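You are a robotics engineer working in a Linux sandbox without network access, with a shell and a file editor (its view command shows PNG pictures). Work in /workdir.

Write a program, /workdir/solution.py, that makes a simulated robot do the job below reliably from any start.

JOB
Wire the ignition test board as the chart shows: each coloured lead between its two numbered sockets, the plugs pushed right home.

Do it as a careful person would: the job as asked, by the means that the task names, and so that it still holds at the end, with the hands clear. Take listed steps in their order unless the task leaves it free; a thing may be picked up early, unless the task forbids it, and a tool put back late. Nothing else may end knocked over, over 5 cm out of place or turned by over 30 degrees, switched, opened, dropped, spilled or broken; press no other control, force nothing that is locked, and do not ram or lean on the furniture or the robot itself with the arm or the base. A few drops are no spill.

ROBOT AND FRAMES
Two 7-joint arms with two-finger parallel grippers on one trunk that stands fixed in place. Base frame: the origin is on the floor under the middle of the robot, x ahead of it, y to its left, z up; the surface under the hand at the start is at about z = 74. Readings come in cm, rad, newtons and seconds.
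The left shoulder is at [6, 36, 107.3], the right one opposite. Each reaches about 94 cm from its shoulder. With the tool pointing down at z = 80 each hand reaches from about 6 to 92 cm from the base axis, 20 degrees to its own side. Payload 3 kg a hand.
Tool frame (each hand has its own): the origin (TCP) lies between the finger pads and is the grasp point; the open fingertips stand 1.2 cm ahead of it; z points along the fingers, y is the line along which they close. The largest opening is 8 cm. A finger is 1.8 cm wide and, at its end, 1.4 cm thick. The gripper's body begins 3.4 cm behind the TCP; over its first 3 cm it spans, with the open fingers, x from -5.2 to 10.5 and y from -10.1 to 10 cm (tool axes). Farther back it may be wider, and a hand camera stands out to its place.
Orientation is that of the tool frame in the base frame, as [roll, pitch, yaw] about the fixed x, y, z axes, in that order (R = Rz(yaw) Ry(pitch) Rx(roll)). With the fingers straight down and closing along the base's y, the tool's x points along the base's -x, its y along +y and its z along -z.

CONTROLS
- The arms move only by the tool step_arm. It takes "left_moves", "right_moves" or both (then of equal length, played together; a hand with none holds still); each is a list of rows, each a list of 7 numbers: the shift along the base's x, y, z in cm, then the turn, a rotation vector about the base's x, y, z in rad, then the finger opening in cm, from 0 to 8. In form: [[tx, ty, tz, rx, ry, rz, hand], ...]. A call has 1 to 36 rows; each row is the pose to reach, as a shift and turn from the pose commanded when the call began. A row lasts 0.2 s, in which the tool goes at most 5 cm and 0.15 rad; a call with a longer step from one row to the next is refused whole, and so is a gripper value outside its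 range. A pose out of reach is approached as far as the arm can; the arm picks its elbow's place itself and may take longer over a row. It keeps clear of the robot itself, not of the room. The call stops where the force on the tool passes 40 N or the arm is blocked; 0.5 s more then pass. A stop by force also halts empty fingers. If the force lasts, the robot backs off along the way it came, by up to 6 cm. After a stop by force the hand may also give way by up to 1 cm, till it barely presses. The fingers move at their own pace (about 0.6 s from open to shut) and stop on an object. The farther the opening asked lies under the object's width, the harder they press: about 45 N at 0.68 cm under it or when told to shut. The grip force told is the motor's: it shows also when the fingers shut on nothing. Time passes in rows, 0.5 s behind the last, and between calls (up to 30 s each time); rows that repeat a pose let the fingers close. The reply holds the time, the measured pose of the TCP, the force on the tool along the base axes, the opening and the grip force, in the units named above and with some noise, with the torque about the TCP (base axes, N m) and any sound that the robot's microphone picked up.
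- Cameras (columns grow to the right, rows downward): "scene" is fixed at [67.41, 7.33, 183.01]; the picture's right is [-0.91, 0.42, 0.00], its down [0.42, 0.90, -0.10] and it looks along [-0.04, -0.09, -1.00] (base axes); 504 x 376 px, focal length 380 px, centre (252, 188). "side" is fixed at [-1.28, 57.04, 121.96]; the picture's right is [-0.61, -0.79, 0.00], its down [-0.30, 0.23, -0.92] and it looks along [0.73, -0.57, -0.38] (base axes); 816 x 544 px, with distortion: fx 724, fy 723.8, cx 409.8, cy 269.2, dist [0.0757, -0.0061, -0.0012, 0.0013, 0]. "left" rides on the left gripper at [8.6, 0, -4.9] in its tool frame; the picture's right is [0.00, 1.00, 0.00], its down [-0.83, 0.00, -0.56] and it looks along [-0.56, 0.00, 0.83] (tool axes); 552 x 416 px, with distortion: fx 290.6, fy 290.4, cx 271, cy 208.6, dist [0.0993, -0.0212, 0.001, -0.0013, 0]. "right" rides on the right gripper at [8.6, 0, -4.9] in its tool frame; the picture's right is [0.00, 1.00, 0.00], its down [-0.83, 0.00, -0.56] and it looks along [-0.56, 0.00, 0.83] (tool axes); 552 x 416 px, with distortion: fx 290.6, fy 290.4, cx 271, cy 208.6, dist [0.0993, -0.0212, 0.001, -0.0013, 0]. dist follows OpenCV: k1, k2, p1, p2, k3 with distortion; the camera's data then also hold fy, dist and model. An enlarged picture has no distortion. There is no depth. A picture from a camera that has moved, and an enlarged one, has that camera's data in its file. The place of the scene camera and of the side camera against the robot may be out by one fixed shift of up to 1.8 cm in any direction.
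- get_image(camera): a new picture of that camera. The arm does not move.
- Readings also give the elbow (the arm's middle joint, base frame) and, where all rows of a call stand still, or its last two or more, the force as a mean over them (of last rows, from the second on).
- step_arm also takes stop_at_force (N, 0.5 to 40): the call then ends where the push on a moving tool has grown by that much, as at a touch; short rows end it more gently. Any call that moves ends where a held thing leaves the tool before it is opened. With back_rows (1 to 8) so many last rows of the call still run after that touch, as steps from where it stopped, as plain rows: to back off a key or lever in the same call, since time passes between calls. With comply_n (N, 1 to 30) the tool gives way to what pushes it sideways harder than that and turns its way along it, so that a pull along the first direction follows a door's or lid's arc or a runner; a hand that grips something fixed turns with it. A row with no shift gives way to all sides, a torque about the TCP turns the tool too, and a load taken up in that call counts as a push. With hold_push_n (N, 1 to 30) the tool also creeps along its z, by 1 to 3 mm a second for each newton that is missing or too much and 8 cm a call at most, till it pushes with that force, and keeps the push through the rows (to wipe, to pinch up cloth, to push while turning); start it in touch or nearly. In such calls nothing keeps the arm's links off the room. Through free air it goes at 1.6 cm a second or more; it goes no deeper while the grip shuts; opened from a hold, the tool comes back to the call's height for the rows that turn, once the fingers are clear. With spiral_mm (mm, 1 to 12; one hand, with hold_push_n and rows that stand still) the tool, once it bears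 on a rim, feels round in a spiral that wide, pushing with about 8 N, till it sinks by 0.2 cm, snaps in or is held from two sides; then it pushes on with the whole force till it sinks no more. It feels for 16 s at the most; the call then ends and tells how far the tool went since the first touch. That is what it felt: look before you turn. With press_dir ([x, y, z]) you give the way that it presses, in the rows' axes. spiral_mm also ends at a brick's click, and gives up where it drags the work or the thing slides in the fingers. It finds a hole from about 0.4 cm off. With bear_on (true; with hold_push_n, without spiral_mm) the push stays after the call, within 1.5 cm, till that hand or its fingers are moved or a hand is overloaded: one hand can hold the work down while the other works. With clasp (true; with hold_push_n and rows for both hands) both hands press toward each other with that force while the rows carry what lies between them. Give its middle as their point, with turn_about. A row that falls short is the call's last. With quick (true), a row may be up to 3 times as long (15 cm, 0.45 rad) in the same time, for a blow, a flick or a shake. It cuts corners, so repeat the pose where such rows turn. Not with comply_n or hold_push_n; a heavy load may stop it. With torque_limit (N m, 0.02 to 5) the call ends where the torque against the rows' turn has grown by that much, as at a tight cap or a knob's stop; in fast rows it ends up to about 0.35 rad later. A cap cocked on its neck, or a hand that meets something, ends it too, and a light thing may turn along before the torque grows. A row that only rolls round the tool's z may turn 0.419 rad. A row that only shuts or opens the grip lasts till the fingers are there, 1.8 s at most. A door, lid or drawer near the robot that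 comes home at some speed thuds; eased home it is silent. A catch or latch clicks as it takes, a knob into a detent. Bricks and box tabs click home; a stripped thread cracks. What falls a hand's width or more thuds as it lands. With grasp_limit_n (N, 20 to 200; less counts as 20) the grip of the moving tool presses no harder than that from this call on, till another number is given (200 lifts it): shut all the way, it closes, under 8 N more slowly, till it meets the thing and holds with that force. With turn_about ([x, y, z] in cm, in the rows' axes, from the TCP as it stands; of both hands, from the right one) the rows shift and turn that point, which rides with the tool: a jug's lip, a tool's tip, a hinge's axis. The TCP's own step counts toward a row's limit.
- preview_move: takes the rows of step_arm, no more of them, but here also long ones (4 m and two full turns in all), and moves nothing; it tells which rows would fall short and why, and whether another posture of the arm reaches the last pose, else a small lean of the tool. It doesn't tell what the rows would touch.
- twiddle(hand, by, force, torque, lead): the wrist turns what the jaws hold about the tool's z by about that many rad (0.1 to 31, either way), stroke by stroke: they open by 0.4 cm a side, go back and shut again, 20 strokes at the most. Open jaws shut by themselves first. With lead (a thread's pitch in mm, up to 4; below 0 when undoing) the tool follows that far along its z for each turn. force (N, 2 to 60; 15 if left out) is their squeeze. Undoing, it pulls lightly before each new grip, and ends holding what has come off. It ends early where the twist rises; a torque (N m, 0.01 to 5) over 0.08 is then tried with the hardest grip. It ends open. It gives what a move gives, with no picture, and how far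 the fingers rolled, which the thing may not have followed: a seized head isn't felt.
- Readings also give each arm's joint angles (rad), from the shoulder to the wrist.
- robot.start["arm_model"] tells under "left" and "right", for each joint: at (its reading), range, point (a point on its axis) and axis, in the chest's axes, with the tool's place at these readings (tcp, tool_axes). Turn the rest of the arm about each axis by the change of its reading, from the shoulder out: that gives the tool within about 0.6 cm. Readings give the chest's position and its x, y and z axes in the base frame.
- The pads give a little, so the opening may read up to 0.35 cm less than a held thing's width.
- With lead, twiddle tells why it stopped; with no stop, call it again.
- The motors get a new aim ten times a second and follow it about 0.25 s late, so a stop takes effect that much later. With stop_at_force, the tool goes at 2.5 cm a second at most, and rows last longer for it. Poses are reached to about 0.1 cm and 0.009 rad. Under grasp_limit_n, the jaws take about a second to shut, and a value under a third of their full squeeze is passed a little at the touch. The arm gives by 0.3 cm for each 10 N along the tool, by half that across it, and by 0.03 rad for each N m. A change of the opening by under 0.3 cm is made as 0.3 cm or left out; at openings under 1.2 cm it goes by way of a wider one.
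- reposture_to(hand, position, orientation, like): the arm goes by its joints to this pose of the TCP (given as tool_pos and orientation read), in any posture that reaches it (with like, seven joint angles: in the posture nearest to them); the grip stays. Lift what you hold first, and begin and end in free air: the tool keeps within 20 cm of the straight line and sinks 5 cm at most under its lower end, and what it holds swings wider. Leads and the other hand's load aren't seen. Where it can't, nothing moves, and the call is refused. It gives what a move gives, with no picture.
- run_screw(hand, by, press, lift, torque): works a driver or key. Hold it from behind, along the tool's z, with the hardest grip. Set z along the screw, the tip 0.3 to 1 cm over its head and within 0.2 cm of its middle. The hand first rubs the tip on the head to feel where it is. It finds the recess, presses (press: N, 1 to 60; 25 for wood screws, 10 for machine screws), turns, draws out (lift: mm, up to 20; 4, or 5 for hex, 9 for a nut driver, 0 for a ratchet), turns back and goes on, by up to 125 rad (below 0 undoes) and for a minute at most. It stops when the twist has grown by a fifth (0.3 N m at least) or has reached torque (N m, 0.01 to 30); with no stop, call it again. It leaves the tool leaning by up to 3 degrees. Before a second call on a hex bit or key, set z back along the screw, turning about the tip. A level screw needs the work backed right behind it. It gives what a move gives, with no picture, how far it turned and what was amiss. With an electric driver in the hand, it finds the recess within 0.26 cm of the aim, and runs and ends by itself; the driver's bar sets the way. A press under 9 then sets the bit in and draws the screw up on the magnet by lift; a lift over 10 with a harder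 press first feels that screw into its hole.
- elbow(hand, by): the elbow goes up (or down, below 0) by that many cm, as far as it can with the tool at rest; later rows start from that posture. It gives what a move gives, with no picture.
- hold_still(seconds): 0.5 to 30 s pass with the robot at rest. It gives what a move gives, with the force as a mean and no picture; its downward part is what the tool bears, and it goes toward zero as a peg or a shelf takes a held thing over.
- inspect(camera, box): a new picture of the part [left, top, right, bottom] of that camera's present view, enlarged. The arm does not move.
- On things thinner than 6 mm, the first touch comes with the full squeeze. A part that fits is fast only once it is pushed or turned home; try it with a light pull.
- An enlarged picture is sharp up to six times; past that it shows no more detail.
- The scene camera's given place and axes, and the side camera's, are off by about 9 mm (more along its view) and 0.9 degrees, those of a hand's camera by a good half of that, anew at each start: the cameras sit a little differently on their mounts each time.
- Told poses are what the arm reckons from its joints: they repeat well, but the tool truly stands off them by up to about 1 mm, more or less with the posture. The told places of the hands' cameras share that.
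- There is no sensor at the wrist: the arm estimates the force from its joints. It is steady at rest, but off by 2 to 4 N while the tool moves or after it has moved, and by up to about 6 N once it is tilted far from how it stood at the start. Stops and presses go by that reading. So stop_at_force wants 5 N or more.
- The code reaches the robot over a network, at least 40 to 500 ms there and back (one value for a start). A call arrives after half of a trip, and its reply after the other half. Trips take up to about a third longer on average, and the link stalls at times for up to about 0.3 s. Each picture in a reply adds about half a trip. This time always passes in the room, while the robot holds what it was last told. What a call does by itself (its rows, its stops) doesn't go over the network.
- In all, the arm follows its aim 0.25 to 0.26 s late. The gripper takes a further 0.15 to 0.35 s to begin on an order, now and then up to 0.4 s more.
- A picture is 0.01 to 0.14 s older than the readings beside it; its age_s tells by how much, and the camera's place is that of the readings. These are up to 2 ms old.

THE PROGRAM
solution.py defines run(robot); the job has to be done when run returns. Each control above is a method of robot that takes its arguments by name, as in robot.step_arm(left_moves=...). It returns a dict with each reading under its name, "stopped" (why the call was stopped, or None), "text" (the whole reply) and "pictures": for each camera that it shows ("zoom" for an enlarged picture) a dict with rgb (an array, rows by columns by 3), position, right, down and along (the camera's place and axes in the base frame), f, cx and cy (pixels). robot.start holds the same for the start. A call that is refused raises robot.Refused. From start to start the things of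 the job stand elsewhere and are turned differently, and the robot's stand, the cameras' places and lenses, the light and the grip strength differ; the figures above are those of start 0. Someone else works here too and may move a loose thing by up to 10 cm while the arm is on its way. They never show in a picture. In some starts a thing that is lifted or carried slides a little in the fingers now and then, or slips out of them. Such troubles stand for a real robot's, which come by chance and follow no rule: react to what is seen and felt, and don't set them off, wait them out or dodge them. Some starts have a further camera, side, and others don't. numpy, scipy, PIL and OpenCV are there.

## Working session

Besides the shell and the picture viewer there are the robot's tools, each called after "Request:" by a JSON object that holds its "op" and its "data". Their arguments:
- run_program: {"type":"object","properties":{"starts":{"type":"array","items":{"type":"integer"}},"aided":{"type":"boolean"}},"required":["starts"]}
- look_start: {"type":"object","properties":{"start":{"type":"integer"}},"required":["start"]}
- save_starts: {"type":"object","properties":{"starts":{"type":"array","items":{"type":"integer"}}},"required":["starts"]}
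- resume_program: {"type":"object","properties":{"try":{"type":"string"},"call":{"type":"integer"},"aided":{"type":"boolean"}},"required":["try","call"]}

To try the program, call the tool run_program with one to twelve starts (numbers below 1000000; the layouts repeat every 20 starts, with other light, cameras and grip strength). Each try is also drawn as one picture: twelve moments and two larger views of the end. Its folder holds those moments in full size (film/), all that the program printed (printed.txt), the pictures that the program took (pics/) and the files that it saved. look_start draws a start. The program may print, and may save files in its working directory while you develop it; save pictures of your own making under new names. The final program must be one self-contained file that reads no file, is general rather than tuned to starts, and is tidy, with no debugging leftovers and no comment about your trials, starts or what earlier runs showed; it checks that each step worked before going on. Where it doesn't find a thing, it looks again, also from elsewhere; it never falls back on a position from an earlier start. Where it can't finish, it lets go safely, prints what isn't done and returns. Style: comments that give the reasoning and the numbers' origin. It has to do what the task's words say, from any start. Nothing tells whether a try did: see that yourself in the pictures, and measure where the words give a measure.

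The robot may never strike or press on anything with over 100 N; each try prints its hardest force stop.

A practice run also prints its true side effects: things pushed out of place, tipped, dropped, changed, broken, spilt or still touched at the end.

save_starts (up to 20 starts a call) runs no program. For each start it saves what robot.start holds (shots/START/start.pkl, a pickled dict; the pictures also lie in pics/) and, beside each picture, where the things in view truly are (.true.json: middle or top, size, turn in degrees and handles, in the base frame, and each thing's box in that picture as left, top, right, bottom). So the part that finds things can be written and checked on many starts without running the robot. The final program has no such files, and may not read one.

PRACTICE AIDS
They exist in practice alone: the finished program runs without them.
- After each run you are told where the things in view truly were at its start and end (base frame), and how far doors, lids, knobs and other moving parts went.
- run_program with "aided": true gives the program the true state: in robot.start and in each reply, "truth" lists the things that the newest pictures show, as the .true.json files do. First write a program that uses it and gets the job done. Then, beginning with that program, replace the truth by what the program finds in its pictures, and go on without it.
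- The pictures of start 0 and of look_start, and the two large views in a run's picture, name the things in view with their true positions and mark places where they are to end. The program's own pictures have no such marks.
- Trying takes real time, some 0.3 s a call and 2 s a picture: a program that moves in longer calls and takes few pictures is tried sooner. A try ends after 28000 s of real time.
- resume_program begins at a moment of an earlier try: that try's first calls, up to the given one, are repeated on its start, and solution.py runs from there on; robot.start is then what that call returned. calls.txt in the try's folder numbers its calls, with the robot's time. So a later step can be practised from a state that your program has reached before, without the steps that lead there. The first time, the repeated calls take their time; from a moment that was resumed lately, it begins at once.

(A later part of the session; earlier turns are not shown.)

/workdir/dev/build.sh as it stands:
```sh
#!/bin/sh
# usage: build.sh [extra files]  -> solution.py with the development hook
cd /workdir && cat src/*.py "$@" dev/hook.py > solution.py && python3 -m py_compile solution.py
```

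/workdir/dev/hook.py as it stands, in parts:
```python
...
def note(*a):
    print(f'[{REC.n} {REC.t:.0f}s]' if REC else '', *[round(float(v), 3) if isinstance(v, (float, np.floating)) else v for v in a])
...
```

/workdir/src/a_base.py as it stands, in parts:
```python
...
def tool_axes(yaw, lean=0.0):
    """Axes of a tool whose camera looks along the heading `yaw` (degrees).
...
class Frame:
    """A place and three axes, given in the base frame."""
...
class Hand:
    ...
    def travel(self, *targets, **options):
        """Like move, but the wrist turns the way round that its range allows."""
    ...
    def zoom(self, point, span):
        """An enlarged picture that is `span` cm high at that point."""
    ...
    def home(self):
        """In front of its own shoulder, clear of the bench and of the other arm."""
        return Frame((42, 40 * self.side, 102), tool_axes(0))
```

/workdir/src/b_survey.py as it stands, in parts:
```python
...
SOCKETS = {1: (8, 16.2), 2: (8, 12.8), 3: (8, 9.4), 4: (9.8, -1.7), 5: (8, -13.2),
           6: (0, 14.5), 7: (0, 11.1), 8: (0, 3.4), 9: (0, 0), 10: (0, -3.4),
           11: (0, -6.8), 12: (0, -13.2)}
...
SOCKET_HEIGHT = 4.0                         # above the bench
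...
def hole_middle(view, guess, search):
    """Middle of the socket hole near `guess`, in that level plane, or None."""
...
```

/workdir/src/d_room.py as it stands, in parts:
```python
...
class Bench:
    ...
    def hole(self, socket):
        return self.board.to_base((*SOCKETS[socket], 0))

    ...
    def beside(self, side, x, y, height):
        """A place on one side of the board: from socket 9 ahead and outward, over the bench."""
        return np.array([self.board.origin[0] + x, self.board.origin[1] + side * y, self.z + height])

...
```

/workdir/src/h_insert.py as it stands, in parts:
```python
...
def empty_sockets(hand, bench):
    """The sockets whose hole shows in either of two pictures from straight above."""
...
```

```bash
cd /workdir; cat src/e_find.py src/f_pick.py src/g_turn.py
```

```text
# ---------------------------------------------------------------- finding the leads

# A plug, measured in pictures. Lengths along its axis count from the body's middle.
BODY_RADIUS, BODY_HALF, PIN_RADIUS, PIN_LENGTH = 0.6, 1.3, 0.275, 0.95
TIP = BODY_HALF + PIN_LENGTH
CORD_RADIUS = 0.2


def outline_pairs(gap):
    """Points just inside and just outside a plug's outline, and each pair's weight.

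    A point is (along the axis, sideways, onward in the picture, share of the bulge
    that an end shows when seen aslant).
    """
    pairs = []
    for side in (-1, 1):
        pairs += [((t, side * (BODY_RADIUS - gap), 0, 0), (t, side * (BODY_RADIUS + gap), 0, 0), 1)
                  for t in (-1.1, -0.55, 0, 0.55, 1.1)]
        pairs += [((BODY_HALF, side * 0.4, -gap, 0.45), (BODY_HALF, side * 0.4, gap, 0.45), 2.5),
                  ((-BODY_HALF, side * 0.45, gap, -0.3),
                   (-BODY_HALF, side * 0.58, -gap - 0.1, -0.3), 1.5),
                  ((-1.9, 0, 0, 0), (-2.1, side * (0.4 + gap), 0, 0), 1)]     # the boot
    pairs.append(((-2.7, 0, 0, 0), (TIP + 0.6, 0, 0, 0), 3))    # cord behind, none ahead
    return [np.array(column, float) for column in zip(*pairs)]


def outline_match(view, colour, centres, axes, gap):
    """How well plugs at these places fit the patches of that colour, up to 1; NaN if hidden."""
    ray = unit(centres - view.camera.origin)
    facing = dot(ray, axes)[:, None]
    onward = unit(axes - facing * ray)
    basis = np.stack([axes, unit(np.cross(axes, ray)), onward, abs(facing) * onward], axis=1)
    inner, outer, weights = outline_pairs(gap)
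    inside, outside = (view.sample(view.tints[colour], centres[:, None] + points @ basis)
                       for points in (inner, outer))
    shown = np.isfinite(inside - outside) @ weights
    return np.where(shown > 0.75 * weights.sum(),
                    np.nan_to_num(inside - outside) @ weights / np.maximum(shown, 1), np.nan)


def agreed(matches):
    """Mean over the views; one that does not show the place counts as a fair match."""
    return np.nan_to_num(matches, nan=0.6).mean(axis=0) * np.isfinite(matches).any(axis=0)


class Plug:
    """A loose plug on the bench, fitted to several pictures.

    Its `state` is x, y, the heading of the pin, how far the pin dips (the cord may
    hold the boot up) and how far it is off the wood (it may lie on a cord).
    """

    def __init__(self, bench, views, colour, state, steps):
        def place(states):
            x, y, yaw, dip, lift = states.T
            dip = np.radians(dip)
            z = bench.z + BODY_RADIUS * np.cos(dip) + BODY_HALF * abs(np.sin(dip)) + lift
            return (np.stack([x, y, z], axis=-1),
                    level(yaw) * np.cos(dip)[:, None] - UP * np.sin(dip)[:, None])

        def matches(states, gap):
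            return np.array([outline_match(view, colour, *place(states), gap) for view in views])

        def score(states, gap):  # lying flat is likeliest
            return (agreed(matches(states, gap)) - 0.002 * abs(states[:, 3])
                    - 0.12 * abs(states[:, 4]) + np.minimum(states[:, 4], 0))

        state, _ = climb(lambda states: score(states, 0.25), state, steps, 1)
        self.state, _ = climb(lambda states: score(states, 0.14), state, np.divide(steps, 2), 3, 1)
        self.matches = matches(self.state[None], 0.22)[:, 0]
        self.match = agreed(self.matches)
        self.centre, self.axis = (value[0] for value in place(self.state[None]))


def scan(hand, bench, again=False):
    """Two pictures from above of the bench on the hand's side of the board."""
    views = []
    for x, y, height in ((12, 31, 22), (7, 20, 21)) if again else ((7, 32, 19), (12, 25, 18)):
        pose = Frame(bench.beside(hand.side, x, y, height), tool_axes(-90 * hand.side, -28))
        hand.travel(pose, pose, opening=8)
        if not views:
            hand.raise_elbow()
        views.append(hand.look())
    return views


def bench_plan(bench, views, colour, height, step):
    """Points of a level plane over the bench, and how much all views show the colour there."""
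    points = grid(np.arange(bench.wall - BENCH_DEPTH, bench.wall, step),
                  bench.chart.origin[1] + views[0].hand.side * np.arange(0, BENCH_HALF_WIDTH, step),
                  bench.z + height)
    seen = np.nan_to_num(np.fmin.reduce([view.sample(view.tints[colour], points) for view in views]))
    seen[seen > 0] *= bench.is_bare(points[seen > 0])
    return points, seen


def find_plugs(bench, views, colour):
    """The plugs of that colour that lie on the bench, the surest first."""
    step = 0.15
    points, seen = bench_plan(bench, views, colour, BODY_RADIUS, step)
    kernel = disc(BODY_RADIUS / step)
    thick = cv2.filter2D(seen, -1, kernel / kernel.sum())   # a cord fills 0.4 of the disc
    offsets = np.array(list(itertools.product(*[np.arange(-3, 4) * 0.3] * 2, range(0, 360, 15))))
    plugs = []
    for _ in range(8):
        if thick.max() < 0.45:
            break
        spot = points.reshape(-1, 3)[thick.argmax()]
        thick[np.linalg.norm(points - spot, axis=-1) < 1.3] = 0
        centres = spot + offsets * (1, 1, 0)
        match = agreed([outline_match(view, colour, centres, level(offsets[:, 2]), 0.3)
                        for view in views])
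        if match.max() > 0.3:
            best = match.argmax()
            plugs.append(Plug(bench, views, colour, (*centres[best, :2], offsets[best, 2], 0, 0),
                              (0.16, 0.16, 6, 12, 0.25)))
    found = []
    for plug in sorted(plugs, key=lambda plug: -plug.match):
        # A blurred stretch of cord matches up to 0.6, a plug in full view over 0.85.
        if (plug.match > 0.63 and np.nanmin(plug.matches) > 0.3
                and all(np.linalg.norm(plug.centre - other.centre) > 1.1 for other in found)):
            found.append(plug)
    note("plugs", colour, [(p.state.round(2), p.matches.round(2)) for p in found], [float(p.match.round(2)) for p in plugs], true_plugs(colour))
    return found


def find_cord(bench, views, colour, plugs):
    """Places where that colour's cord lies, each with its heading and its way to a plug.

    Shadows and other dark cords can look black, so only what joins a plug counts.
    With no plug in sight, the distance from the board stands in for that way.
    """
    points, seen = bench_plan(bench, views, colour, CORD_RADIUS, 0.2)
    places = points[seen > 0.5][::2]
    if not len(places):
        return []
    yaws = np.arange(0, 180, 15)
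    line = places[:, None, None] + level(yaws)[:, None] * np.array([[-0.9], [0], [0.9]])
    across = 0.55 * level(yaws + 90)[:, None]
    ridges = []
    for view in views:
        middle, left, right = (view.sample(view.tints[colour], line + k * across) for k in (0, 1, -1))
        ridges.append((middle - np.maximum(left, right)).mean(axis=-1))
    ridges = agreed(ridges)
    sure = ridges.max(axis=1) > 0.5
    places, yaws = places[sure], yaws[ridges[sure].argmax(axis=1)]
    ways = abs(places[:, 1] - bench.board.origin[1]) - 25
    if plugs:
        nodes = np.vstack([plug.centre - 3 * plug.axis for plug in plugs] + [places])
        gaps = cdist(nodes, nodes)
        ways = dijkstra(gaps * (gaps < 1.6), indices=range(len(plugs)), min_only=True)[len(plugs):]
    return [found for found in zip(places, yaws, ways) if np.isfinite(found[2])]

# ---------------------------------------------------------------- picking up

CARRY = 3.0         # cm a row with a lead in the hand; faster would whip its far end about
ROOM = 0.5          # cm that the hand keeps from fixed things


def holds_plug(hand):
    return 0.9 < hand.width < 1.3   # the body reads 1.1, the pin 0.43 and the cord 0.22


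def clutter(bench, views, pose, opening, inner):
    """How much is seen on the wood where the fingers land and close, from 0 to 1.

    The strip within `inner` of the middle belongs to what is to be gripped.
    """
    across = np.arange(inner, opening / 2 + 1.7, 0.15)
    patch = grid(np.arange(-0.9, 1, 0.3), np.concatenate([across, -across]))
    points = patch @ turn("z", yaw_and_lean(pose)[0]).T + (*pose.origin[:2], bench.z + 0.3)
    # What hangs in the air covers different spots in different views, and drops out.
    wood = np.max(np.nan_to_num([view.sample(view.tints["wood"], points) for view in views]), axis=0)
    return 1 - wood.mean()


def plug_grasp(hand, bench, views, plug):
    """Cost, pose and opening of the best grasp from above, or None.

    The camera is on the cord's side, so that the other hand can get at the pin. The
    fingers may come down askew: closing, they swing the plug into line.
    """
    options = []
    for skew in (0, 10, -10, 20, -20, 30, -30):
        opening = 2.3 + 0.03 * abs(skew)
        # The tips stop 0.1 cm over the wood and so reach well below the plug's axis.
        middle = plug.centre - 0.15 * plug.axis
        pose = Frame((*middle[:2], bench.z + 1.3), tool_axes(plug.state[2] + skew))
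        room = bench.clearance(bench.way_down(pose), opening)
        if room > ROOM and hand.wrist_turn(pose) < 148:
            cost = (clutter(bench, views, pose, opening, 0.9 + 0.012 * abs(skew))
                    + abs(skew) / 250 + 0.05 * max(0, 2 - room))
            options.append((cost, pose, opening))
    return min(options, key=lambda option: option[0], default=None)


def reach_down(hand, bench, pose, opening):
    """Brings the open fingers to just above a pose on the bench."""
    way = bench.way_down(pose)
    hand.travel(*way[:-1], way[-2], opening=opening)


def close_at(hand, pose):
    """The last bit down, feeling for anything under the fingers, and the grip."""
    hand.move(pose.shifted(1.6 * UP))
    if hand.feel(pose, 14, step=0.5) and hand.pose.origin[2] > pose.origin[2] + 0.55:
        raise Trouble("something is under the fingers")
    hand.grip(0)


def pick_plug(hand, bench, views, colour, plug):
    _, pose, opening = plug_grasp(hand, bench, views, plug)
    reach_down(hand, bench, pose, opening + 1.5)
    # The close look sharpens the fit, and shows whether the plug is still there.
    views = views + [hand.look()]
    plug = Plug(bench, views, colour, plug.state, (0.1, 0.1, 3, 8, 0.15))
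    note("close", plug.state, plug.matches, plug.centre, true_plugs(colour))
    grasp = plug_grasp(hand, bench, views, plug)
    if not plug.matches[-1] > 0.5 or grasp is None:
        raise Trouble(f"the {colour} plug is not where it was seen")
    cost, pose, opening = grasp
    hand.travel(pose.shifted(3.5 * UP), opening=opening)
    close_at(hand, pose)
    note("picked", cost, hand.width, hand.pose.origin, hand.force)
    if not holds_plug(hand):
        raise Trouble(f"the fingers missed the {colour} plug")
    hand.travel(*bench.way_down(pose)[-2:0:-1], speed=CARRY)


def cord_grasp(hand, bench, views, colour, plugs):
    """Pose for taking a loose lead by its cord as near the middle as can be, or None."""
    options = []
    for place, yaw, from_plug in find_cord(bench, views, colour, plugs)[::2]:
        # A cord has no front and back, and bends into line. Leaning gets under the wall.
        for skew, lean in itertools.product((0, 20, -20, 40, -40), (0, 20)):
            # Leaning, the pad's lower corner is 0.24 cm farther down and 0.43 cm back.
            way = wrap(2 * (yaw + skew)) / 2
            pose = Frame(place + (1.1 + 0.012 * lean) * UP + 0.02 * lean * level(way),
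                         tool_axes(way, lean))
            options.append((abs(skew) / 20 + lean / 4 + abs(from_plug - 18), pose))
    best = (np.inf, None)
    for cost, pose in sorted(options, key=lambda option: option[0]):
        if cost > best[0]:
            break
        if bench.clearance([pose], 3.0) > ROOM and bench.clearance(bench.way_down(pose), 3.0) > ROOM:
            best = min(best, (cost + 25 * clutter(bench, views, pose, 3.0, 1.1), pose),
                       key=lambda option: option[0])
    return best[1]


def lay_out(hand, bench, views, colour, plugs):
    """Takes a lead that lies badly by its cord and lays it out in the open.

    It hangs free first, so its plugs land side by side and fall toward the board.
    """
    pose = cord_grasp(hand, bench, views, colour, plugs)
    if pose is None:
        raise Trouble(f"the {colour} lead cannot be got at")
    reach_down(hand, bench, pose, 3.0)
    close_at(hand, pose)
    note("cord", pose.origin, yaw_and_lean(pose), hand.width, hand.force)
    if not 0.1 < hand.width < 0.6:
        raise Trouble(f"the fingers missed the {colour} cord")
    # Half a lead is 23 cm long. Once the plugs touch, the hand comes down on an arc.
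    high, *arc = (Frame(bench.beside(hand.side, 9, y, height), tool_axes(0))
                  for y, height in ((26, 27), (26, 23), (33, 19), (40, 11), (44, 1.8)))
    hand.travel(*bench.way_down(pose)[-2::-1], high, *[high] * 4, speed=CARRY)
    hand.move(*arc, speed=1.5)
    hand.grip(3.0)
    hand.move(hand.pose.shifted(12 * UP))


def landing_place(hand, bench, views, colour):
    """Bare wood far enough from the board for a plug to be taken whichever way it points.

    That is 29 cm from the middle line; the plug lands 12 cm farther out, since it
    falls toward the board and its cord draws it on.
    """
    def cost(x):
        points = bench.beside(hand.side, x, 38, 0.3) + grid(np.arange(-4, 4.1, 0.25), np.arange(-5, 5.1, 0.25))
        free = [view.sample(view.tints["wood"] + view.tints[colour], points) for view in views]
        return 1 - np.minimum(np.nan_to_num(np.fmax.reduce(free), nan=1), 1).mean() + 0.004 * abs(x - 7)

    nearest = bench.wall - BENCH_DEPTH + 6.5 - bench.board.origin[0]
    x = min(np.arange(nearest, 10.1, 0.5), key=cost)
    note("landing", x, cost(x), nearest)
    return bench.beside(hand.side, x, 41, 0)


def land_far_end(hand, bench, landing, yaw, overhang):
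    """Lifts the lead till its other plug hangs free, and sets that down at `landing`.

    The cord arches out of the hand and hangs `overhang` cm toward the heading `yaw`.
    The far plug is then 39 cm under the fingers.
    """
    high = Frame(landing - overhang * level(yaw) + 43 * UP, tool_axes(yaw))
    high.origin[0] = min(high.origin[0], bench.wall - SILL_DEPTH - 11.5)
    rise = Frame((*hand.pose.origin[:2], bench.z + 30), high.axes)
    hand.travel(rise, *[high] * 6, speed=CARRY)
    hand.raise_elbow()
    if not holds_plug(hand):
        raise Trouble("the plug slipped out")
    hand.move(high.shifted(-5 * UP), high.shifted((0, -3 * hand.side, -12)), speed=1.5)

# ---------------------------------------------------------------- turning the plug

# A plug comes off the bench crosswise in the fingers, and the hand is too bulky to
# push it in that way. So the other hand holds it by the pin while the first takes it
# again from behind. The two pairs of pads close at right angles to each other, which
# puts the plug in line with the fingers however it lay or slid before.
TIP_CROSSWISE = np.array([-TIP - 0.15, 0, 0.7])
SLANT = 12          # degrees toward the camera, so that the body does not hide the pin
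TIP_AHEAD = turn("y", SLANT) @ (0, 0, 2.7) + (0, 0, 0.25)


def waiting_pose(helper, bench):
    """The helper's fingers point across the bench and close vertically."""
    axes = tool_axes(90 * helper.side, -90) @ turn("z", 90 * helper.side)
    return Frame((46, bench.beside(helper.side, 0, 34, 0)[1], bench.z + 30), axes)


def meeting_place(hand, bench, anchors):
    """Where the pin's tip is handed over: above bare bench if the cord is long enough."""
    board_y = bench.board.origin[1]
    outward = min([25] + [(anchor[1] - board_y) * hand.side + 13 for anchor in anchors])
    place = bench.beside(hand.side, 9, outward, 22)
    # The helper's wrist is 21 cm behind its fingers and reaches 69 cm with ease.
    _, y, z = place - (0, 21 * hand.side, 0) - hand.other.shoulder
    place[0] = min(place[0], SHOULDER[0] + np.sqrt(max(69 ** 2 - y * y - z * z, 34 ** 2)))
    return place


def withdraw(helper, bench):
    """The helper lets go, backs off along its fingers, and waits."""
    waiting = waiting_pose(helper, bench)
    if helper.distance_to(waiting) > 1:
        helper.grip(3.6)
        back = helper.pose.shifted((0, 3 * helper.side, 0))
        helper.move(back, back.shifted((0, 5 * helper.side, 7)), waiting)


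def take_pin(helper, tip, inward):
    """The helper grips the pin, and tells where its tip really is.

    The width shows if the fingers came too far or not far enough.
    """
    axes = helper.pose.axes
    shift = 0.0
    for _ in range(4):
        # This leaves the fingertips 0.15 cm short of the body.
        pose = Frame(tip + (shift + 0.45) * inward, axes)
        helper.move(pose, pose, opening=3.6, speed=1.5)
        width = helper.grip(0)
        note("pin", width, helper.force, helper.other.force, helper.other.width)
        if 0.33 < width < 0.6:
            return tip + shift * inward
        helper.grip(3.6)
        shift += 0.35 if width >= 0.6 else -0.5
        if shift < -0.55:   # any nearer, and the hands would meet
            break
    raise Trouble("the other hand did not get the pin")


def turn_plug(hand, bench, anchors):
    """Takes the plug again so that it points along the fingers."""
    helper, side = hand.other, hand.side
    tip, inward = meeting_place(hand, bench, anchors), np.array([0.0, -side, 0.0])
    offering = Frame.placing(TIP_CROSSWISE, tip, tool_axes(-90 * side))
    hand.travel(offering, offering, speed=CARRY)
    hand.raise_elbow()
    near = Frame(tip + 3.5 * inward, waiting_pose(helper, bench).axes)
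    helper.raise_elbow()
    helper.move(near.shifted(5 * inward + 7 * UP), near, opening=3.6)
    if not holds_plug(hand):
        raise Trouble("the plug slipped out")
    helper.zoom(tip - 2 * inward, 7); note("meet", tip, true_plugs(COLOUR))
    tip = take_pin(helper, tip, inward)
    hand.grip(3.0)
    # Up and out, half a roll to bring the camera on top, and in from behind.
    out = tip - 6 * inward + 5 * UP
    behind = Frame.placing(TIP_AHEAD, tip, tool_axes(90 * side, SLANT - 90))
    hand.move(offering.shifted(2.5 * UP),
              *[Frame(out, tool_axes(-90 * side, 45) @ turn("z", -roll * side))
                for roll in (0, 90, 180)], opening=5.0)
    hand.move(Frame(tip - 3.4 * inward + 0.6 * UP, tool_axes(90 * side, -60)), behind, behind)
    hand.grip(0)
    note("regripped", hand.width, hand.force, helper.force, hand.distance_to(behind))
    withdraw(helper, bench)
    if not holds_plug(hand):
        raise Trouble("the plug could not be taken from behind")
```

```bash
cd /workdir; cat src/h_insert.py src/i_main.py; cat dev/mock.py dev/res.py
```

```text
# ---------------------------------------------------------------- plugging in

ASIDE = 0.8     # cm beside the hole where the pin first touches down


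def standing_outline():
    """Points on the outline of a plug's front end, with the outward normal and a weight.

    A point is (along the axis from the tip, sideways, toward the camera) and a normal
    is (sideways, down the plug). The pin's flat end has a radius of 0.15 cm.
    """
    points = [((length, radius * np.sin(a), radius * np.cos(a)), (0.5 * np.sin(a), np.cos(a)), 1.2)
              for length, radius, count in ((0, 0.15, 7), (PIN_LENGTH, BODY_RADIUS - 0.03, 11))
              for a in np.radians(np.linspace(-65, 65, count))]
    for side in (-1, 1):
        points += [((0.055, side * 0.21, 0.05), (side, 1), 2)]
        points += [((t, side * PIN_RADIUS, 0), (side, 0), 1) for t in (0.25, 0.35, 0.45, 0.55)]
        points += [((t, side * BODY_RADIUS, 0), (side, 0), 1) for t in (1.15, 1.3, 1.45, 1.6)]
    places, normals, weights = (np.array(column, float) for column in zip(*points))
    return places, unit(normals), weights


class StandingPlug:
    """Fits the outline of a held plug to the edges in a close picture of a socket block."""

    def __init__(self, view, near):
        self.view, self.near = view, near
        self.image = np.log(cv2.GaussianBlur(view.rgb, (0, 0), 1.5) + 20)
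        self.toward = level(heading(view.camera.origin - near))
        self.sideways = np.cross(UP, self.toward)
        self.down = np.cross(self.sideways, unit(view.camera.origin - near))

    def score(self, tips, tilts, gap, body_only=False):
        """Edge strength along the outline, from 0 to 1; a tilt leans it from the camera."""
        places, normals, weights = standing_outline()
        weights = weights * (places[:, 0] >= PIN_LENGTH * body_only)
        cos, sin = (f(np.radians(tilts))[:, None] for f in (np.cos, np.sin))
        basis = np.stack([cos * UP - sin * self.toward, self.sideways + 0 * cos,
                          cos * self.toward + sin * UP], axis=1)
        points = tips[:, None] + places @ basis
        across = gap * normals @ np.array([self.sideways, self.down])
        outside, inside = (self.view.sample(self.image, points + k * across) for k in (1, -1))
        step = np.linalg.norm(np.nan_to_num(outside - inside), axis=-1)
        return step / (step + 0.25) @ weights / weights.sum()

    def on_block(self):
        """Tip, tilt and score of a plug that stands on the block, where its height is known."""
        def tips(trials):
            return self.near + trials[..., :2] @ np.array([self.toward, self.sideways])

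        def score(trials, gap):
            return self.score(tips(trials), trials[:, 2], gap) - 0.002 * abs(trials[:, 2])

        best, _ = climb(lambda trials: score(trials, 0.035), (0, 0, 0), (0.09, 0.03, 2.5), 1, 14)
        best, value = climb(lambda trials: score(trials, 0.02), best, (0.04, 0.015, 1.5), 3)
        return tips(best), best[2], value

    def depth_in_hole(self):
        """How deep the pin is in the hole at `near`, from where the body's rim is seen."""
        def score(trials):
            return self.score(self.near + trials @ np.array([-UP, self.sideways]),
                              np.zeros(len(trials)), 0.025, body_only=True)

        best, value = climb(score, (0.5, 0), (0.03, 0.006), 2, reach=21)
        return best[0], value


def touch_place(bench, socket, axes):
    """Beside the hole as the camera sees it, and away from the printed number."""
    return bench.hole(socket) + np.copysign(ASIDE, axes[:, 1] @ bench.board.axes[:, 0]) * axes[:, 1]


def socket_yaw(hand, bench, socket, lean, tip, avoid):
    """The best heading from which the hand can fill a socket and see its hole."""
    hole, options = bench.hole(socket), []
    for yaw in range(-180, 180, 10):
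        axes = tool_axes(yaw, lean)
        home = Frame.placing(tip, hole - PIN_LENGTH * UP, axes)
        beside = Frame.placing(tip, touch_place(bench, socket, axes), axes)
        room = bench.clearance([home, beside, home.shifted(8 * UP)], 1.9)
        sight = np.linspace(hole, beside.to_base(CAMERA), 20)[3:]
        room = min(room, bench.distance(sight).min())
        if room > 0.2 and hand.wrist_turn(home) < 128:
            # The cord leaves on the side away from the camera; outward suits it best.
            options.append((abs(wrap(yaw - 40 * hand.side)) / 90 - min(room, 0.9)
                            + sum(abs(wrap(yaw - other)) < 25 for other in avoid), yaw))
    note("yaws", socket, lean, [(float(round(c, 2)), y) for c, y in sorted(options)[:3]])
    if not options:
        raise Trouble(f"there is no room at socket {socket} with the plug held like this")
    return min(options)[1]


def close_view(hand, hole):
    return hand.zoom(hole + 0.7 * UP, 4.0)


def body_colour(view, tip):
    """The colour of the plug in the fingers, from the side that faces the camera."""
    toward = level(heading(view.camera.origin - tip))
    patch = tip + 0.5 * toward + grid(np.linspace(-0.3, 0.3, 7), np.linspace(1.2, 2.0, 7)) @ np.array(
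        [np.cross(UP, toward), UP, UP])
    hues, light = hue_maps(np.nanmedian(view.sample(view.rgb, patch), axis=(0, 1)) / view.hand.cream)
    note("body", {k: round(float(v), 2) for k, v in hues.items() if v > 0}, light)
    best = max(HUES, key=hues.get)
    return best if hues[best] > 0.5 else "white" if light > -0.8 else "black"


def push_home(hand, hole, mouth):
    """Pushes the pin in from the pose that has it in the hole's mouth; True if it is home."""
    for force in (25, 33):  # a plug snaps in at under 20 N
        hand.feel(Frame((*hand.pose.origin[:2], mouth.origin[2] - 3.0), mouth.axes), force)
        snapped, travel = "snap" in hand.reading["text"], mouth.origin[2] - hand.pose.origin[2]
        depth, score = StandingPlug(close_view(hand, hole), hole).depth_in_hole()
        note("push", snapped, hand.pose.origin - mouth.origin, depth, score, hand.force, hand.width, true_plugs(COLOUR))
        if travel > 0.75 and (snapped or depth > PIN_LENGTH - 0.08 and score > 0.5):
            return True
        if min(travel, depth) < 0.55:   # any less, and it would fall over when let go
            return False
        # It is jammed askew or has slid in the fingers; a new grip cures both.
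        hand.grip(1.7)
        again = Frame.placing(TIP_AHEAD, hole - depth * UP, mouth.axes)
        again.origin[:2] = mouth.origin[:2]
        hand.move(again, again)
        hand.grip(0)
        mouth = again.shifted(depth * UP)
    return False


def insert(hand, bench, socket, colour):
    """Feels for the block, looks how the pin stands to the hole, and pushes it home."""
    hole, lean, tip, hidden_from = bench.hole(socket), SLANT, TIP_AHEAD, []
    for _ in range(5):
        yaw = socket_yaw(hand, bench, socket, lean, tip, hidden_from)
        axes = tool_axes(yaw, lean)
        beside = Frame.placing(tip, touch_place(bench, socket, axes), axes)
        way = [beside.shifted(1.2 * UP)] * 2
        if hand.distance_to(beside) > 3:
            over = beside.shifted(13 * UP)
            # Upright first, or the wrist would swing round toward the chart.
            way = [Frame((hand.pose.origin + over.origin) / 2, tool_axes(45 * hand.side, -10))
                   if hand.pose.origin[2] > over.origin[2] else hand.pose.shifted(12 * UP), over] + way
        hand.travel(*way, speed=CARRY)
        if not holds_plug(hand):
            raise Trouble("the plug slipped out")
        if not hand.feel(beside.shifted(-1.2 * UP), 6, step=0.2):
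            raise Trouble("the pin did not meet the block")
        touching, view = hand.pose, close_view(hand, hole)
        expected = touching.to_base(tip)
        place, tilt, score = StandingPlug(view, np.array([*expected[:2], hole[2]])).on_block()
        seen = hole_middle(view, hole, 0.5)
        note("tip", None if seen is None else seen - hole, (place - expected) @ turn("z", yaw), tilt, score, hand.width, true_plugs(COLOUR))
        hand.move(touching.shifted(0.45 * UP))
        # A good fit scores over 0.55. A touch far too high is on a cord or another plug.
        if score < 0.48 or expected[2] - hole[2] > 0.9 or seen is None and len(hidden_from) < 2:
            hidden_from.append(yaw)
            continue
        if body_colour(view, place) != colour:
            raise Trouble(f"the plug in the hand is not {colour}")
        tip = touching.to_local(place)
        if abs(tilt) > 3:   # more would jam the pin half way
            lean += tilt
            if not -15 < lean < 25:
                raise Trouble("the plug has turned too far in the fingers")
            continue
        seen = hole if seen is None else seen
        mouth = Frame(touching.origin + seen - place, axes)
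        hand.move(mouth.shifted(0.4 * UP), mouth.shifted(0.4 * UP))
        hand.settle(mouth.shifted(0.4 * UP))
        if push_home(hand, seen, mouth):
            bench.seated[socket] = hand, Frame.placing(TIP_AHEAD, seen - PIN_LENGTH * UP, axes)
            hand.grip(1.9)
            hand.move(hand.pose.shifted(6 * UP), hand.pose.shifted(16 * UP), speed=CARRY)
            return
        hand.move(mouth.shifted(0.6 * UP), speed=0.5)
    raise Trouble(f"the pin did not go into socket {socket}")


def unplug(hand, bench, socket):
    """Takes a seated plug from behind, as it was put in, and draws it out."""
    _, pose = bench.seated[socket]
    hand.travel(pose.shifted(16 * UP), pose.shifted(5 * UP), opening=3.6)
    hand.move(pose.shifted(2.5 * UP), opening=2.2)
    hand.feel(pose, 14, step=0.5)
    hand.grip(0)
    note("unplug", hand.width, hand.distance_to(pose))
    if hand.width > 0.9:
        hand.move(pose.shifted(2 * UP), speed=0.4)
    del bench.seated[socket]    # an empty grip means that it was out already
    hand.move(pose.shifted(12 * UP), speed=CARRY)
    if not holds_plug(hand):
        raise Trouble(f"the plug in socket {socket} could not be taken")


def empty_sockets(hand, bench):
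    """The sockets whose hole shows in either of two pictures from straight above."""
    empty = set()
    for y in (9, -8):
        pose = Frame(bench.board.to_base((9, y, 21)), tool_axes(0, -32))
        hand.travel(pose, pose, opening=8)
        view = hand.zoom(bench.board.to_base((4, y, 0)), 22)
        empty |= {socket for socket in SOCKETS if hole_middle(view, bench.hole(socket), 0.4) is not None}
    note("empty", empty)
    return empty

# ---------------------------------------------------------------- the job

def let_go(hand, bench):
    """After a step that failed: lays down what the hand holds and gets it into free air."""
    if hand.opening == 0 and (hand.width < 0.1 or hand.pose.origin[2] < bench.z + 2.5):
        hand.grip(hand.width + 1.5)
    if hand.pose.origin[2] < bench.z + 14:
        hand.move(*bench.way_down(hand.pose)[-2::-1], speed=CARRY)
    if hand.opening == 0:
        pose = Frame(bench.beside(hand.side, 7, 34, 3.6), tool_axes(-45 * hand.side))
        way = bench.way_down(pose)
        hand.travel(*way[:-1], speed=CARRY)
        hand.feel(pose, 10, step=0.5)
        hand.grip(3.0)
        hand.move(*way[-2::-1])


def plug_in_one(hand, bench, colour, sockets, misses):
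    """Fills one more of a lead's sockets, or lays the lead so that the next try can."""
    free = [socket for socket in sockets if socket not in bench.seated]
    filled = [socket for socket in sockets if socket in bench.seated]
    for again in (False, True):
        views = scan(hand, bench, again)
        plugs = find_plugs(bench, views, colour)[:len(free)]
        if plugs:
            break
    grasps = [(grasp[0] - plug.match, k) for k, plug in enumerate(plugs)
              if (grasp := plug_grasp(hand, bench, views, plug))]
    note("grasps", grasps, misses)
    landing = landing_place(hand, bench, views, colour)
    if grasps and misses % 3 < 2:
        pick_plug(hand, bench, views, colour, plugs[min(grasps)[1]])
        if not filled:
            land_far_end(hand, bench, landing, -90 * hand.side, -7)
        turn_plug(hand, bench, [bench.hole(socket) for socket in filled])
        insert(hand, bench, free[0], colour)
    elif filled:    # the loose end is out of reach, but its own cord can fetch it
        unplug(hand, bench, filled[0])
        land_far_end(hand, bench, landing, 60 * hand.side, 5)
        insert(hand, bench, filled[0], colour)
    else:
        lay_out(hand, bench, views, colour, plugs)


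def wire_lead(hand, bench, colour, sockets):
    global COLOUR; COLOUR = colour
    # The socket on the hand's own side first: the loose end then stays beside the board.
    sockets = sorted(sockets, key=lambda socket: -hand.side * SOCKETS[socket][1])
    misses = 0
    for _ in range(10):
        if all(socket in bench.seated for socket in sockets):
            return
        try:
            plug_in_one(hand, bench, colour, sockets, misses)
            misses = 0
        except Trouble as trouble:
            print(f"{colour} lead: {trouble}")
            note("TROUBLE", hand.pose.origin, hand.width)
            misses += 1
            with contextlib.suppress(Trouble):
                withdraw(hand.other, bench)
            with contextlib.suppress(Trouble):
                let_go(hand, bench)


def share_leads(hands, bench, wiring):
    """The unfinished leads of each hand, from the front of the bench to the back."""
    todo = [colour for colour, sockets in wiring.items() if not set(sockets) <= set(bench.seated)]
    seen = {}
    for hand in hands:
        views = scan(hand, bench)
        hand.travel(hand.home())
        for colour in todo:
            plugs = find_plugs(bench, views, colour)[:2]
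            holder = [bench.seated[socket][0] for socket in wiring[colour] if socket in bench.seated]
            # Where no plug shows, the side with more of the cord wins.
            weight = (sum(plug.match for plug in plugs) + 10 * (hand in holder)
                      + 1e-4 * len(find_cord(bench, views, colour, [])) * (not plugs))
            if weight >= seen.get(colour, (0,))[0]:
                seen[colour] = weight, hand, min((plug.centre[0] for plug in plugs), default=bench.wall)
    return {hand: sorted((colour for colour in todo if seen[colour][1] is hand),
                         key=lambda colour: seen[colour][2]) for hand in hands}


def wire_board(hands, bench, wiring):
    for _ in range(3):  # later rounds redo what a snagged cord has pulled out
        for hand, colours in share_leads(hands, bench, wiring).items():
            note("share", hand.name, colours)
            if colours:
                hand.other.move(waiting_pose(hand.other, bench))
                for colour in colours:
                    wire_lead(hand, bench, colour, wiring[colour])
                hand.other.move(hand.other.home())
                hand.travel(hand.home())
        for socket in empty_sockets(hands[1], bench):
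            bench.seated.pop(socket, None)
        hands[1].travel(hands[1].home())
        if len(bench.seated) == len(SOCKETS):
            return
    raise Trouble(f"no plug in sockets {sorted(set(SOCKETS) - set(bench.seated))}")


def run(robot):
    hands = [Hand(robot, "left", 1), Hand(robot, "right", -1)]
    hands[0].other, hands[1].other = hands[1], hands[0]
    try:
        for hand in hands:
            hand.move(hand.pose.shifted((-5, 0, 0)), hand.home())
        board = survey_board(hands)
        chart, wiring = read_chart(hands, board)
        print("The chart says:", wiring)
        save_cal(board, hands, chart)
        wire_board(hands, Bench(board, chart), wiring)
        print("All twelve plugs are home.")
    except Trouble as trouble:
        print("Not done:", trouble)
        for hand in hands:
            with contextlib.suppress(Trouble):
                hand.grip(4.0)
                hand.move(hand.pose.shifted(max(0, 96 - hand.pose.origin[2]) * UP), hand.home())
import sys; sys.path.insert(0,'dev')
from replay import *
from kin import *
from scipy.spatial import cKDTree
import traceback
class Mock:
    class Refused(Exception): pass
    def __init__(s,m):
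        s.m=m; s.arms={h:Arm(h) for h in('left','right')}; s.q={h:a.at.copy() for h,a in s.arms.items()}; s.w={'left':8.,'right':8.}; s.t=0; s.bench=None; s.log={}
        s.pose={h:a.fk(s.q[h])[:2] for h,a in s.arms.items()}; s.start=s.reply(); s.start['pictures']={h:s.pic(h) for h in s.arms}; s.start['arm_model']=S['arm_model']; s.shut=lambda h:1.1; s.contact=lambda *a:None
    def pic(s,h):
        p,R=s.pose[h]; return dict(rgb=np.zeros((416,552,3),np.uint8)+100,position=p+R@[8.6,0,-4.9],right=R@[0,1,0],down=R@[-.83,0,-.56],along=R@[-.56,0,.83],f=290,cx=271,cy=208)
    def reply(s,stopped=None,text=''):
        r={'stopped':stopped,'text':text,'t':s.t}
        for h in s.arms:
            p,R=s.pose[h]; r[h+'_tool_pos']=list(p); r[h+'_orientation']=list(Rot.from_matrix(R).as_euler('xyz')); r[h+'_width']=s.w[h]; r[h+'_contact_force']=[0,0,0]; r[h+'_joint angles']=list(s.q[h]); r[h+'_elbow']=np.array([6,36*(1 if h=='left' else -1),139.])
        return r
    def get_image(s,camera): s.t+=.3; return {'pictures':{camera:s.pic(camera)}}
    def inspect(s,camera,box): s.t+=.3; return {'pictures':{'zoom':s.pic(camera)}}
    def reposture_to(s,hand,position,orientation,like):
        s.q[hand],e=s.arms[hand].ik(*s.pose[hand],like,np.array(like)); s.t+=3; return s.reply()
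    def hold_still(s,seconds): s.t+=seconds; return s.reply()
    def rec(s,k,v,info=''):
        f=[x.name for x in traceback.extract_stack() if '/tmp/sol' in x.filename and x.name not in('move','call','travel','feel','grip','settle')]; k=(k,f[-1] if f else '?')
        if k not in s.log or v<s.log[k][0]: s.log[k]=(round(float(v),2),info)
    def step_arm(s,**kw):
        h='left' if 'left_moves' in kw else 'right'; rows=kw[h+'_moves']; assert 1<=len(rows)<=36; p0,R0=s.pose[h]; a=s.arms[h]; s.t+=.8; o='left' if h=='right' else 'right'
        for r in rows:
            p=p0+r[:3]; R=Rot.from_rotvec(r[3:6]).as_matrix()@R0; pl,Rl=s.pose[h]; sp=Rot.from_matrix(Rl.T@R).as_rotvec()
            assert np.linalg.norm(p-pl)<5 and (np.linalg.norm(sp)<.15 or (np.linalg.norm(sp[:2])<1e-3 and abs(sp[2])<.419)),(p-pl,sp)
            s.q[h],e=a.ik(p,R,s.q[h],it=12); s.pose[h]=(p,R); s.t+=.2; s.w[h]=r[6] if r[6]>0 else s.shut(h)
            mg=np.minimum(s.q[h]-a.rng[:,0],a.rng[:,1]-s.q[h]); s.rec('joint',mg.min(),f'{h} j{mg.argmin()+1} {p.round(0)}')
            if e>.01: s.rec('ik',-e,f'{h} {p.round(0)}')
            if s.bench:
                m=s.m; s.rec('room',s.bench.clearance([m.Frame(p,R)],round(s.w[h],1)),f'{h} {p.round(1)}')
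                if np.linalg.norm(p-s.pose[o][0])<45:
                    A,B=m.hand_shape(round(s.w[h],1)),m.hand_shape(round(s.w[o],1)); pa=m.Frame(p,R).to_base(A[:,:3]); pb=m.Frame(*s.pose[o]).to_base(B[:,:3])
                    s.rec('hands',(np.linalg.norm(pa[:,None]-pb,axis=-1)-A[:,3:]-B[:,3]).min(),f'{h} {p.round(1)}')
            if 'stop_at_force' in kw and s.contact(h,kw,p,R): return s.reply('force','snap')
        return s.reply()
def setup(m,bx,by,yaw=0):
    r=Mock(m); hands=[m.Hand(r,'left',1),m.Hand(r,'right',-1)]; hands[0].other,hands[1].other=hands[1],hands[0]
    board=m.Frame((bx,by,78),m.turn('z',yaw)); bench=m.Bench(board,m.chart_frame(bx+21,by+1,0,74)); 
    for h in hands: h.move(h.pose.shifted((-5,0,0)),h.home())
    r.bench=bench; return r,hands,bench
if __name__=='__main__':
  m=module(); m.note=lambda *a: print(*a) if a[0] in sys.argv[1:] else None; m.COLOUR='red'
  for bx,by in((32,-14),(55.5,8),(55.5,-14),(41,8)):
    r,hands,bench=setup(m,bx,by)
    W={'red':[1,8],'blue':[2,9],'white':[6,3],'yellow':[5,7],'green':[12,10],'black':[11,4]}
    m.hole_middle=lambda v,h,s:h if s>.45 else None
    class SP:
        def __init__(s,v,n): s.n=n
        def on_block(s): return s.n,0,1
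        def depth_in_hole(s): return .95,1
    m.StandingPlug=SP; m.body_colour=lambda v,t:m.COLOUR; m.find_cord=lambda *a:[]
    calls=[0]
    def find_plugs(bench,views,c):
        hand=views[0].hand; k=list(W).index(c)
        if hand is not hands[k//3]: return []
        r.shut=lambda h: 1.1 if h==hand.name else .43
        j=sum(s in bench.seated for s in W[c]); calls[0]+=1
        if j and c in('blue','green') and calls[0]%5: return []
        class P: pass
        p=P(); p.centre=bench.beside(hand.side,[3,12,20][k%3] if not j else 7,28+9*j,.6); yw=[-90,60][j]*hand.side; p.axis=m.level(yw); p.state=[0,0,yw]; p.matches=[1]; p.match=1
        m.Plug=lambda *a:p
        return [p]
    m.find_plugs=find_plugs
    r.contact=lambda h,kw,pp,R: (pp+R@m.TIP_AHEAD)[2]<{6:78.01,25:77.1}.get(kw['stop_at_force'],0)
    m.wire_board(hands,bench,W); print(bx,by,round(r.t))
    for k,v in sorted(r.log.items()):
        if v[0]<{'joint':.1,'room':1.5,'hands':4,'ik':1}[k[0]]: print('  ',k,v)

def resumed(robot, run_name):
    import pickle
    o, ax, err, cream, co, cax = pickle.load(open(f'/workdir/runs/{run_name}/cal.pkl', 'rb'))
    start = dict(robot.start); start['pictures'] = {n: robot.get_image(camera=n)['pictures'][n] for n in ('left', 'right')}
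    robot.start = start
    hands = [Hand(robot, "left", 1), Hand(robot, "right", -1)]
    hands[0].other, hands[1].other = hands[1], hands[0]
    for h in hands:
        h.mount_error, h.cream = err[h.name], cream[h.name]
        if h.width < 1.3: h.opening = 0
    pickle.dump((o, ax, err, cream, co, cax), open('cal.pkl', 'wb'))
    return hands, Bench(Frame(o, ax), Frame(co, cax))
```

View /workdir/start0/pics/000_scene.png

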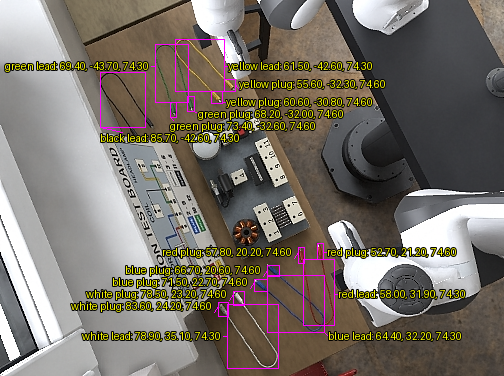

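View /workdir/start0/pics/000_side.png

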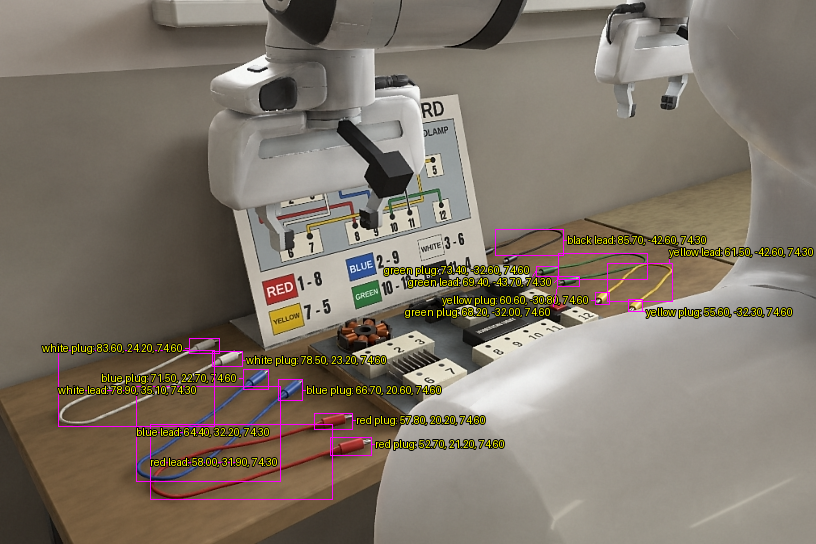

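```bash
cd /workdir; python3 - <<'E'
import re
p='src/h_insert.py'; s=open(p).read()
i=s.index('def empty_sockets')
s=s[:i]+'''def empty_sockets(hand, bench):
    """The sockets whose hole shows in either of two pictures from straight above."""
    empty = set()
    for y in (8, -2):
        pose = Frame(bench.beside(hand.side, 8, y, 26), tool_axes(-90 * hand.side, -28))
        hand.travel(pose, pose, opening=8)
        view = hand.zoom(bench.beside(hand.side, 4, y + 2, SOCKET_HEIGHT), 26)
        empty |= {socket for socket in SOCKETS if hole_middle(view, bench.hole(socket), 0.4) is not None}
    hand.travel(hand.home())
    note("empty", empty)
    return empty
'''
open(p,'w').write(s)
p='src/i_main.py'; s=open(p).read()
s=s.replace('''        for socket in empty_sockets(hands[1], bench):
            bench.seated.pop(socket, None)
        hands[1].travel(hands[1].home())
''','''        for hand in hands:
            for socket in empty_sockets(hand, bench):
                bench.seated.pop(socket, None)
''')
open(p,'w').write(s)
E
sh dev/build.sh; cat dev/replay.py; timeout 550 python3 dev/mock.py
```

```text
"""Offline access to a recorded run."""
import pickle, glob, cv2, numpy as np, types, os
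np.set_printoptions(precision=3, suppress=True, linewidth=170)
def module(*extra):
    m = types.ModuleType('sol'); src = ''.join(open(f).read() for f in sorted(glob.glob('/workdir/src/*.py')) + list(extra))
    open('/tmp/sol_%d.py'%os.getpid(), 'w').write(src)
    exec(compile(src, '/tmp/sol_%d.py'%os.getpid(), 'exec'), m.__dict__)
    m.note = lambda *a: print(*[round(float(v), 3) if isinstance(v, (float, np.floating)) else v for v in a]); m.true_plugs = lambda c: []
    return m
def records(run):
    out = []
    with open(f'/workdir/runs/{run}/rec.pkl', 'rb') as f:
        while True:
            try: out.append(pickle.load(f))
            except Exception: return out
import functools
@functools.lru_cache(None)
def files(run):
    """call number -> number in the picture files' names"""
    nums = sorted({int(os.path.basename(f).split('_')[0]) for f in glob.glob(f'/workdir/runs/{run}/pics/*.png')})
    calls = [r[0] for r in records(run) if r[3].get('pictures')]
    if len(nums) > len(calls): nums = nums[len(nums) - len(calls):] if calls[0] else nums[:1] + nums[len(nums) - len(calls) + 1:]
    return dict(zip(calls, nums))
def pic_file(run, n):
    return glob.glob(f'/workdir/runs/{run}/pics/{files(run)[n]:03d}_*.png')[0]
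def with_rgb(run, rec):
    n, name, kw, r = rec; r = dict(r)
    if r.get('pictures'):
        k = files(run)[n]
        r['pictures'] = {c: dict(p, rgb=cv2.imread(f'/workdir/runs/{run}/pics/{k:03d}_{c}.png')[..., ::-1].copy()) for c, p in r['pictures'].items()}
    return r
class End(BaseException): pass
class Replay:
    class Refused(Exception): pass
    def __init__(s, run):
        s.run = run; s.recs = records(run); s.start = with_rgb(run, s.recs[0]); s.n = 0; s.truth = None
    def __getattr__(s, name):
        def f(**kw):
            s.n += 1
            if s.n >= len(s.recs) or s.recs[s.n][1] != name: raise End(f'{s.n} {name}')
            r = with_rgb(s.run, s.recs[s.n])
            if r.get('pictures'): s.truth = r.get('truth')
            return r
        return f
def view_at(m, run, recs, n, errors):
    """The View of call n, as the program would have built it."""
    _, name, kw, r = recs[n]; r = with_rgb(run, recs[n]); h = kw['camera']
    last = next(x[3] for x in recs[n::-1] if 'left_tool_pos' in x[3])
    hand = m.Hand.__new__(m.Hand); hand.name = h; hand.side = 1 if h == 'left' else -1; hand.reading = last; hand.mount_error = np.array(errors[h])
    v = m.View(list(r['pictures'].values())[0], hand); v.truth = r.get('truth'); v.reading = last
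    return v
32 -14 891
   ('hands', 'empty_sockets') (0.89, 'left [ 40. -16. 100.]')
   ('hands', 'take_pin') (0.67, 'left [ 41.  -33.3  96. ]')
   ('hands', 'turn_plug') (0.91, 'right [ 41.  -36.2  96.7]')
   ('hands', 'withdraw') (1.44, 'left [ 41.  -33.3  96. ]')
   ('ik', 'insert') (-0.19, 'right [ 32. -27.  91.]')
   ('ik', 'land_far_end') (-0.07, 'right [ 32. -27.  94.]')
   ('ik', 'scan') (-0.08, 'right [ 32. -28.  96.]')
   ('ik', 'take_pin') (-1.05, 'left [ 41. -39.  96.]')
   ('ik', 'turn_plug') (-0.87, 'left [ 41. -36.  96.]')
   ('ik', 'unplug') (-0.14, 'right [ 32. -27.  92.]')
   ('ik', 'withdraw') (-1.05, 'left [ 41. -39.  96.]')
   ('joint', 'close_at') (0.0, 'right j3 [ 52. -42.  75.]')
   ('joint', 'empty_sockets') (0.0, 'right j1 [ 40. -26. 100.]')
   ('joint', 'insert') (0.0, 'right j1 [ 34. -10.  94.]')
   ('joint', 'land_far_end') (0.0, 'right j4 [ 32. -27.  94.]')
   ('joint', 'pick_plug') (0.05, 'right j3 [ 52. -42.  77.]')
   ('joint', 'push_home') (0.06, 'right j4 [ 32. -27.  81.]')
   ('joint', 'scan') (0.0, 'right j1 [33. -7. 96.]')
   ('joint', 'take_pin') (0.0, 'left j1 [ 41. -37.  96.]')
   ('joint', 'turn_plug') (0.0, 'left j2 [ 43.  -9. 103.]')
   ('joint', 'unplug') (0.0, 'right j4 [ 33. -28.  96.]')
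   ('joint', 'wire_board') (0.05, 'right j1 [ 42. -20.  97.]')
   ('joint', 'withdraw') (0.0, 'left j1 [ 41. -39.  96.]')
   ('room', 'close_at') (0.95, 'left [52.  14.2 75.3]')
   ('room', 'insert') (0.27, 'right [ 41.7 -15.7  80. ]')
   ('room', 'pick_plug') (1.13, 'left [52.  14.2 77. ]')
   ('room', 'push_home') (0.27, 'right [ 41.7 -15.7  80. ]')
   ('room', 'reach_down') (0.93, 'left [42.3 15.  91.8]')
   ('room', 'share_leads') (1.09, 'left [43.  25.5 97. ]')
   ('room', 'unplug') (-0.05, 'right [ 32.  -27.2  80. ]')
55.5 8 881
   ('hands', 'take_pin') (0.67, 'left [ 64.5 -11.4  96. ]')
   ('hands', 'turn_plug') (0.91, 'right [ 64.5 -14.2  96.7]')
   ('hands', 'withdraw') (1.44, 'left [ 64.5 -11.4  96. ]')
   ('ik', 'empty_sockets') (-1.9, 'right [ 42. -40. 102.]')
   ('joint', 'empty_sockets') (0.0, 'right j4 [ 62.   6. 100.]')
   ('room', 'close_at') (0.95, 'left [75.5 36.2 75.3]')
   ('room', 'insert') (0.27, 'right [65.2  6.3 80. ]')
   ('room', 'pick_plug') (1.13, 'left [75.5 36.2 77. ]')
   ('room', 'push_home') (0.27, 'right [65.2  6.3 80. ]')
   ('room', 'reach_down') (0.95, 'left [65.8 37.  91.8]')
   ('room', 'unplug') (-0.05, 'right [55.5 -5.2 80. ]')
55.5 -14 883
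   ('hands', 'take_pin') (0.67, 'left [ 53.5 -33.3  96. ]')
   ('hands', 'turn_plug') (0.91, 'right [ 53.5 -36.2  96.7]')
   ('hands', 'withdraw') (1.44, 'left [ 53.5 -33.3  96. ]')
   ('ik', 'empty_sockets') (-2.05, 'left [ 42.  40. 102.]')
   ('joint', 'empty_sockets') (0.0, 'left j4 [ 60.  -8. 100.]')
   ('room', 'close_at') (0.95, 'left [75.5 14.2 75.3]')
   ('room', 'insert') (0.27, 'right [ 65.2 -15.7  80. ]')
   ('room', 'pick_plug') (1.13, 'left [75.5 14.2 77. ]')
   ('room', 'push_home') (0.27, 'right [ 65.2 -15.7  80. ]')
   ('room', 'reach_down') (0.95, 'left [65.8 15.  91.8]')
   ('room', 'unplug') (-0.05, 'right [ 55.5 -27.2  80. ]')
41 8 878
   ('hands', 'take_pin') (0.67, 'left [ 50.  -11.4  96. ]')
   ('hands', 'turn_plug') (0.91, 'right [ 50.  -14.2  96.7]')
   ('hands', 'withdraw') (1.44, 'left [ 50.  -11.4  96. ]')
   ('ik', 'take_pin') (-0.03, 'left [ 50. -17.  96.]')
   ('ik', 'turn_plug') (-0.03, 'left [ 50. -14.  96.]')
   ('joint', 'take_pin') (0.0, 'left j1 [ 50. -15.  96.]')
   ('joint', 'turn_plug') (0.0, 'left j1 [ 50.  -8. 103.]')
   ('joint', 'wire_board') (0.0, 'left j3 [ 44.  41. 103.]')
   ('joint', 'withdraw') (0.0, 'left j1 [ 50. -17.  96.]')
   ('room', 'close_at') (0.95, 'left [61.  36.2 75.3]')
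   ('room', 'insert') (0.27, 'right [50.7  6.3 80. ]')
   ('room', 'pick_plug') (1.13, 'left [61.  36.2 77. ]')
   ('room', 'push_home') (0.27, 'right [50.7  6.3 80. ]')
   ('room', 'reach_down') (0.95, 'right [ 51.3 -21.   91.8]')
   ('room', 'unplug') (-0.05, 'right [41.  -5.2 80. ]')
```

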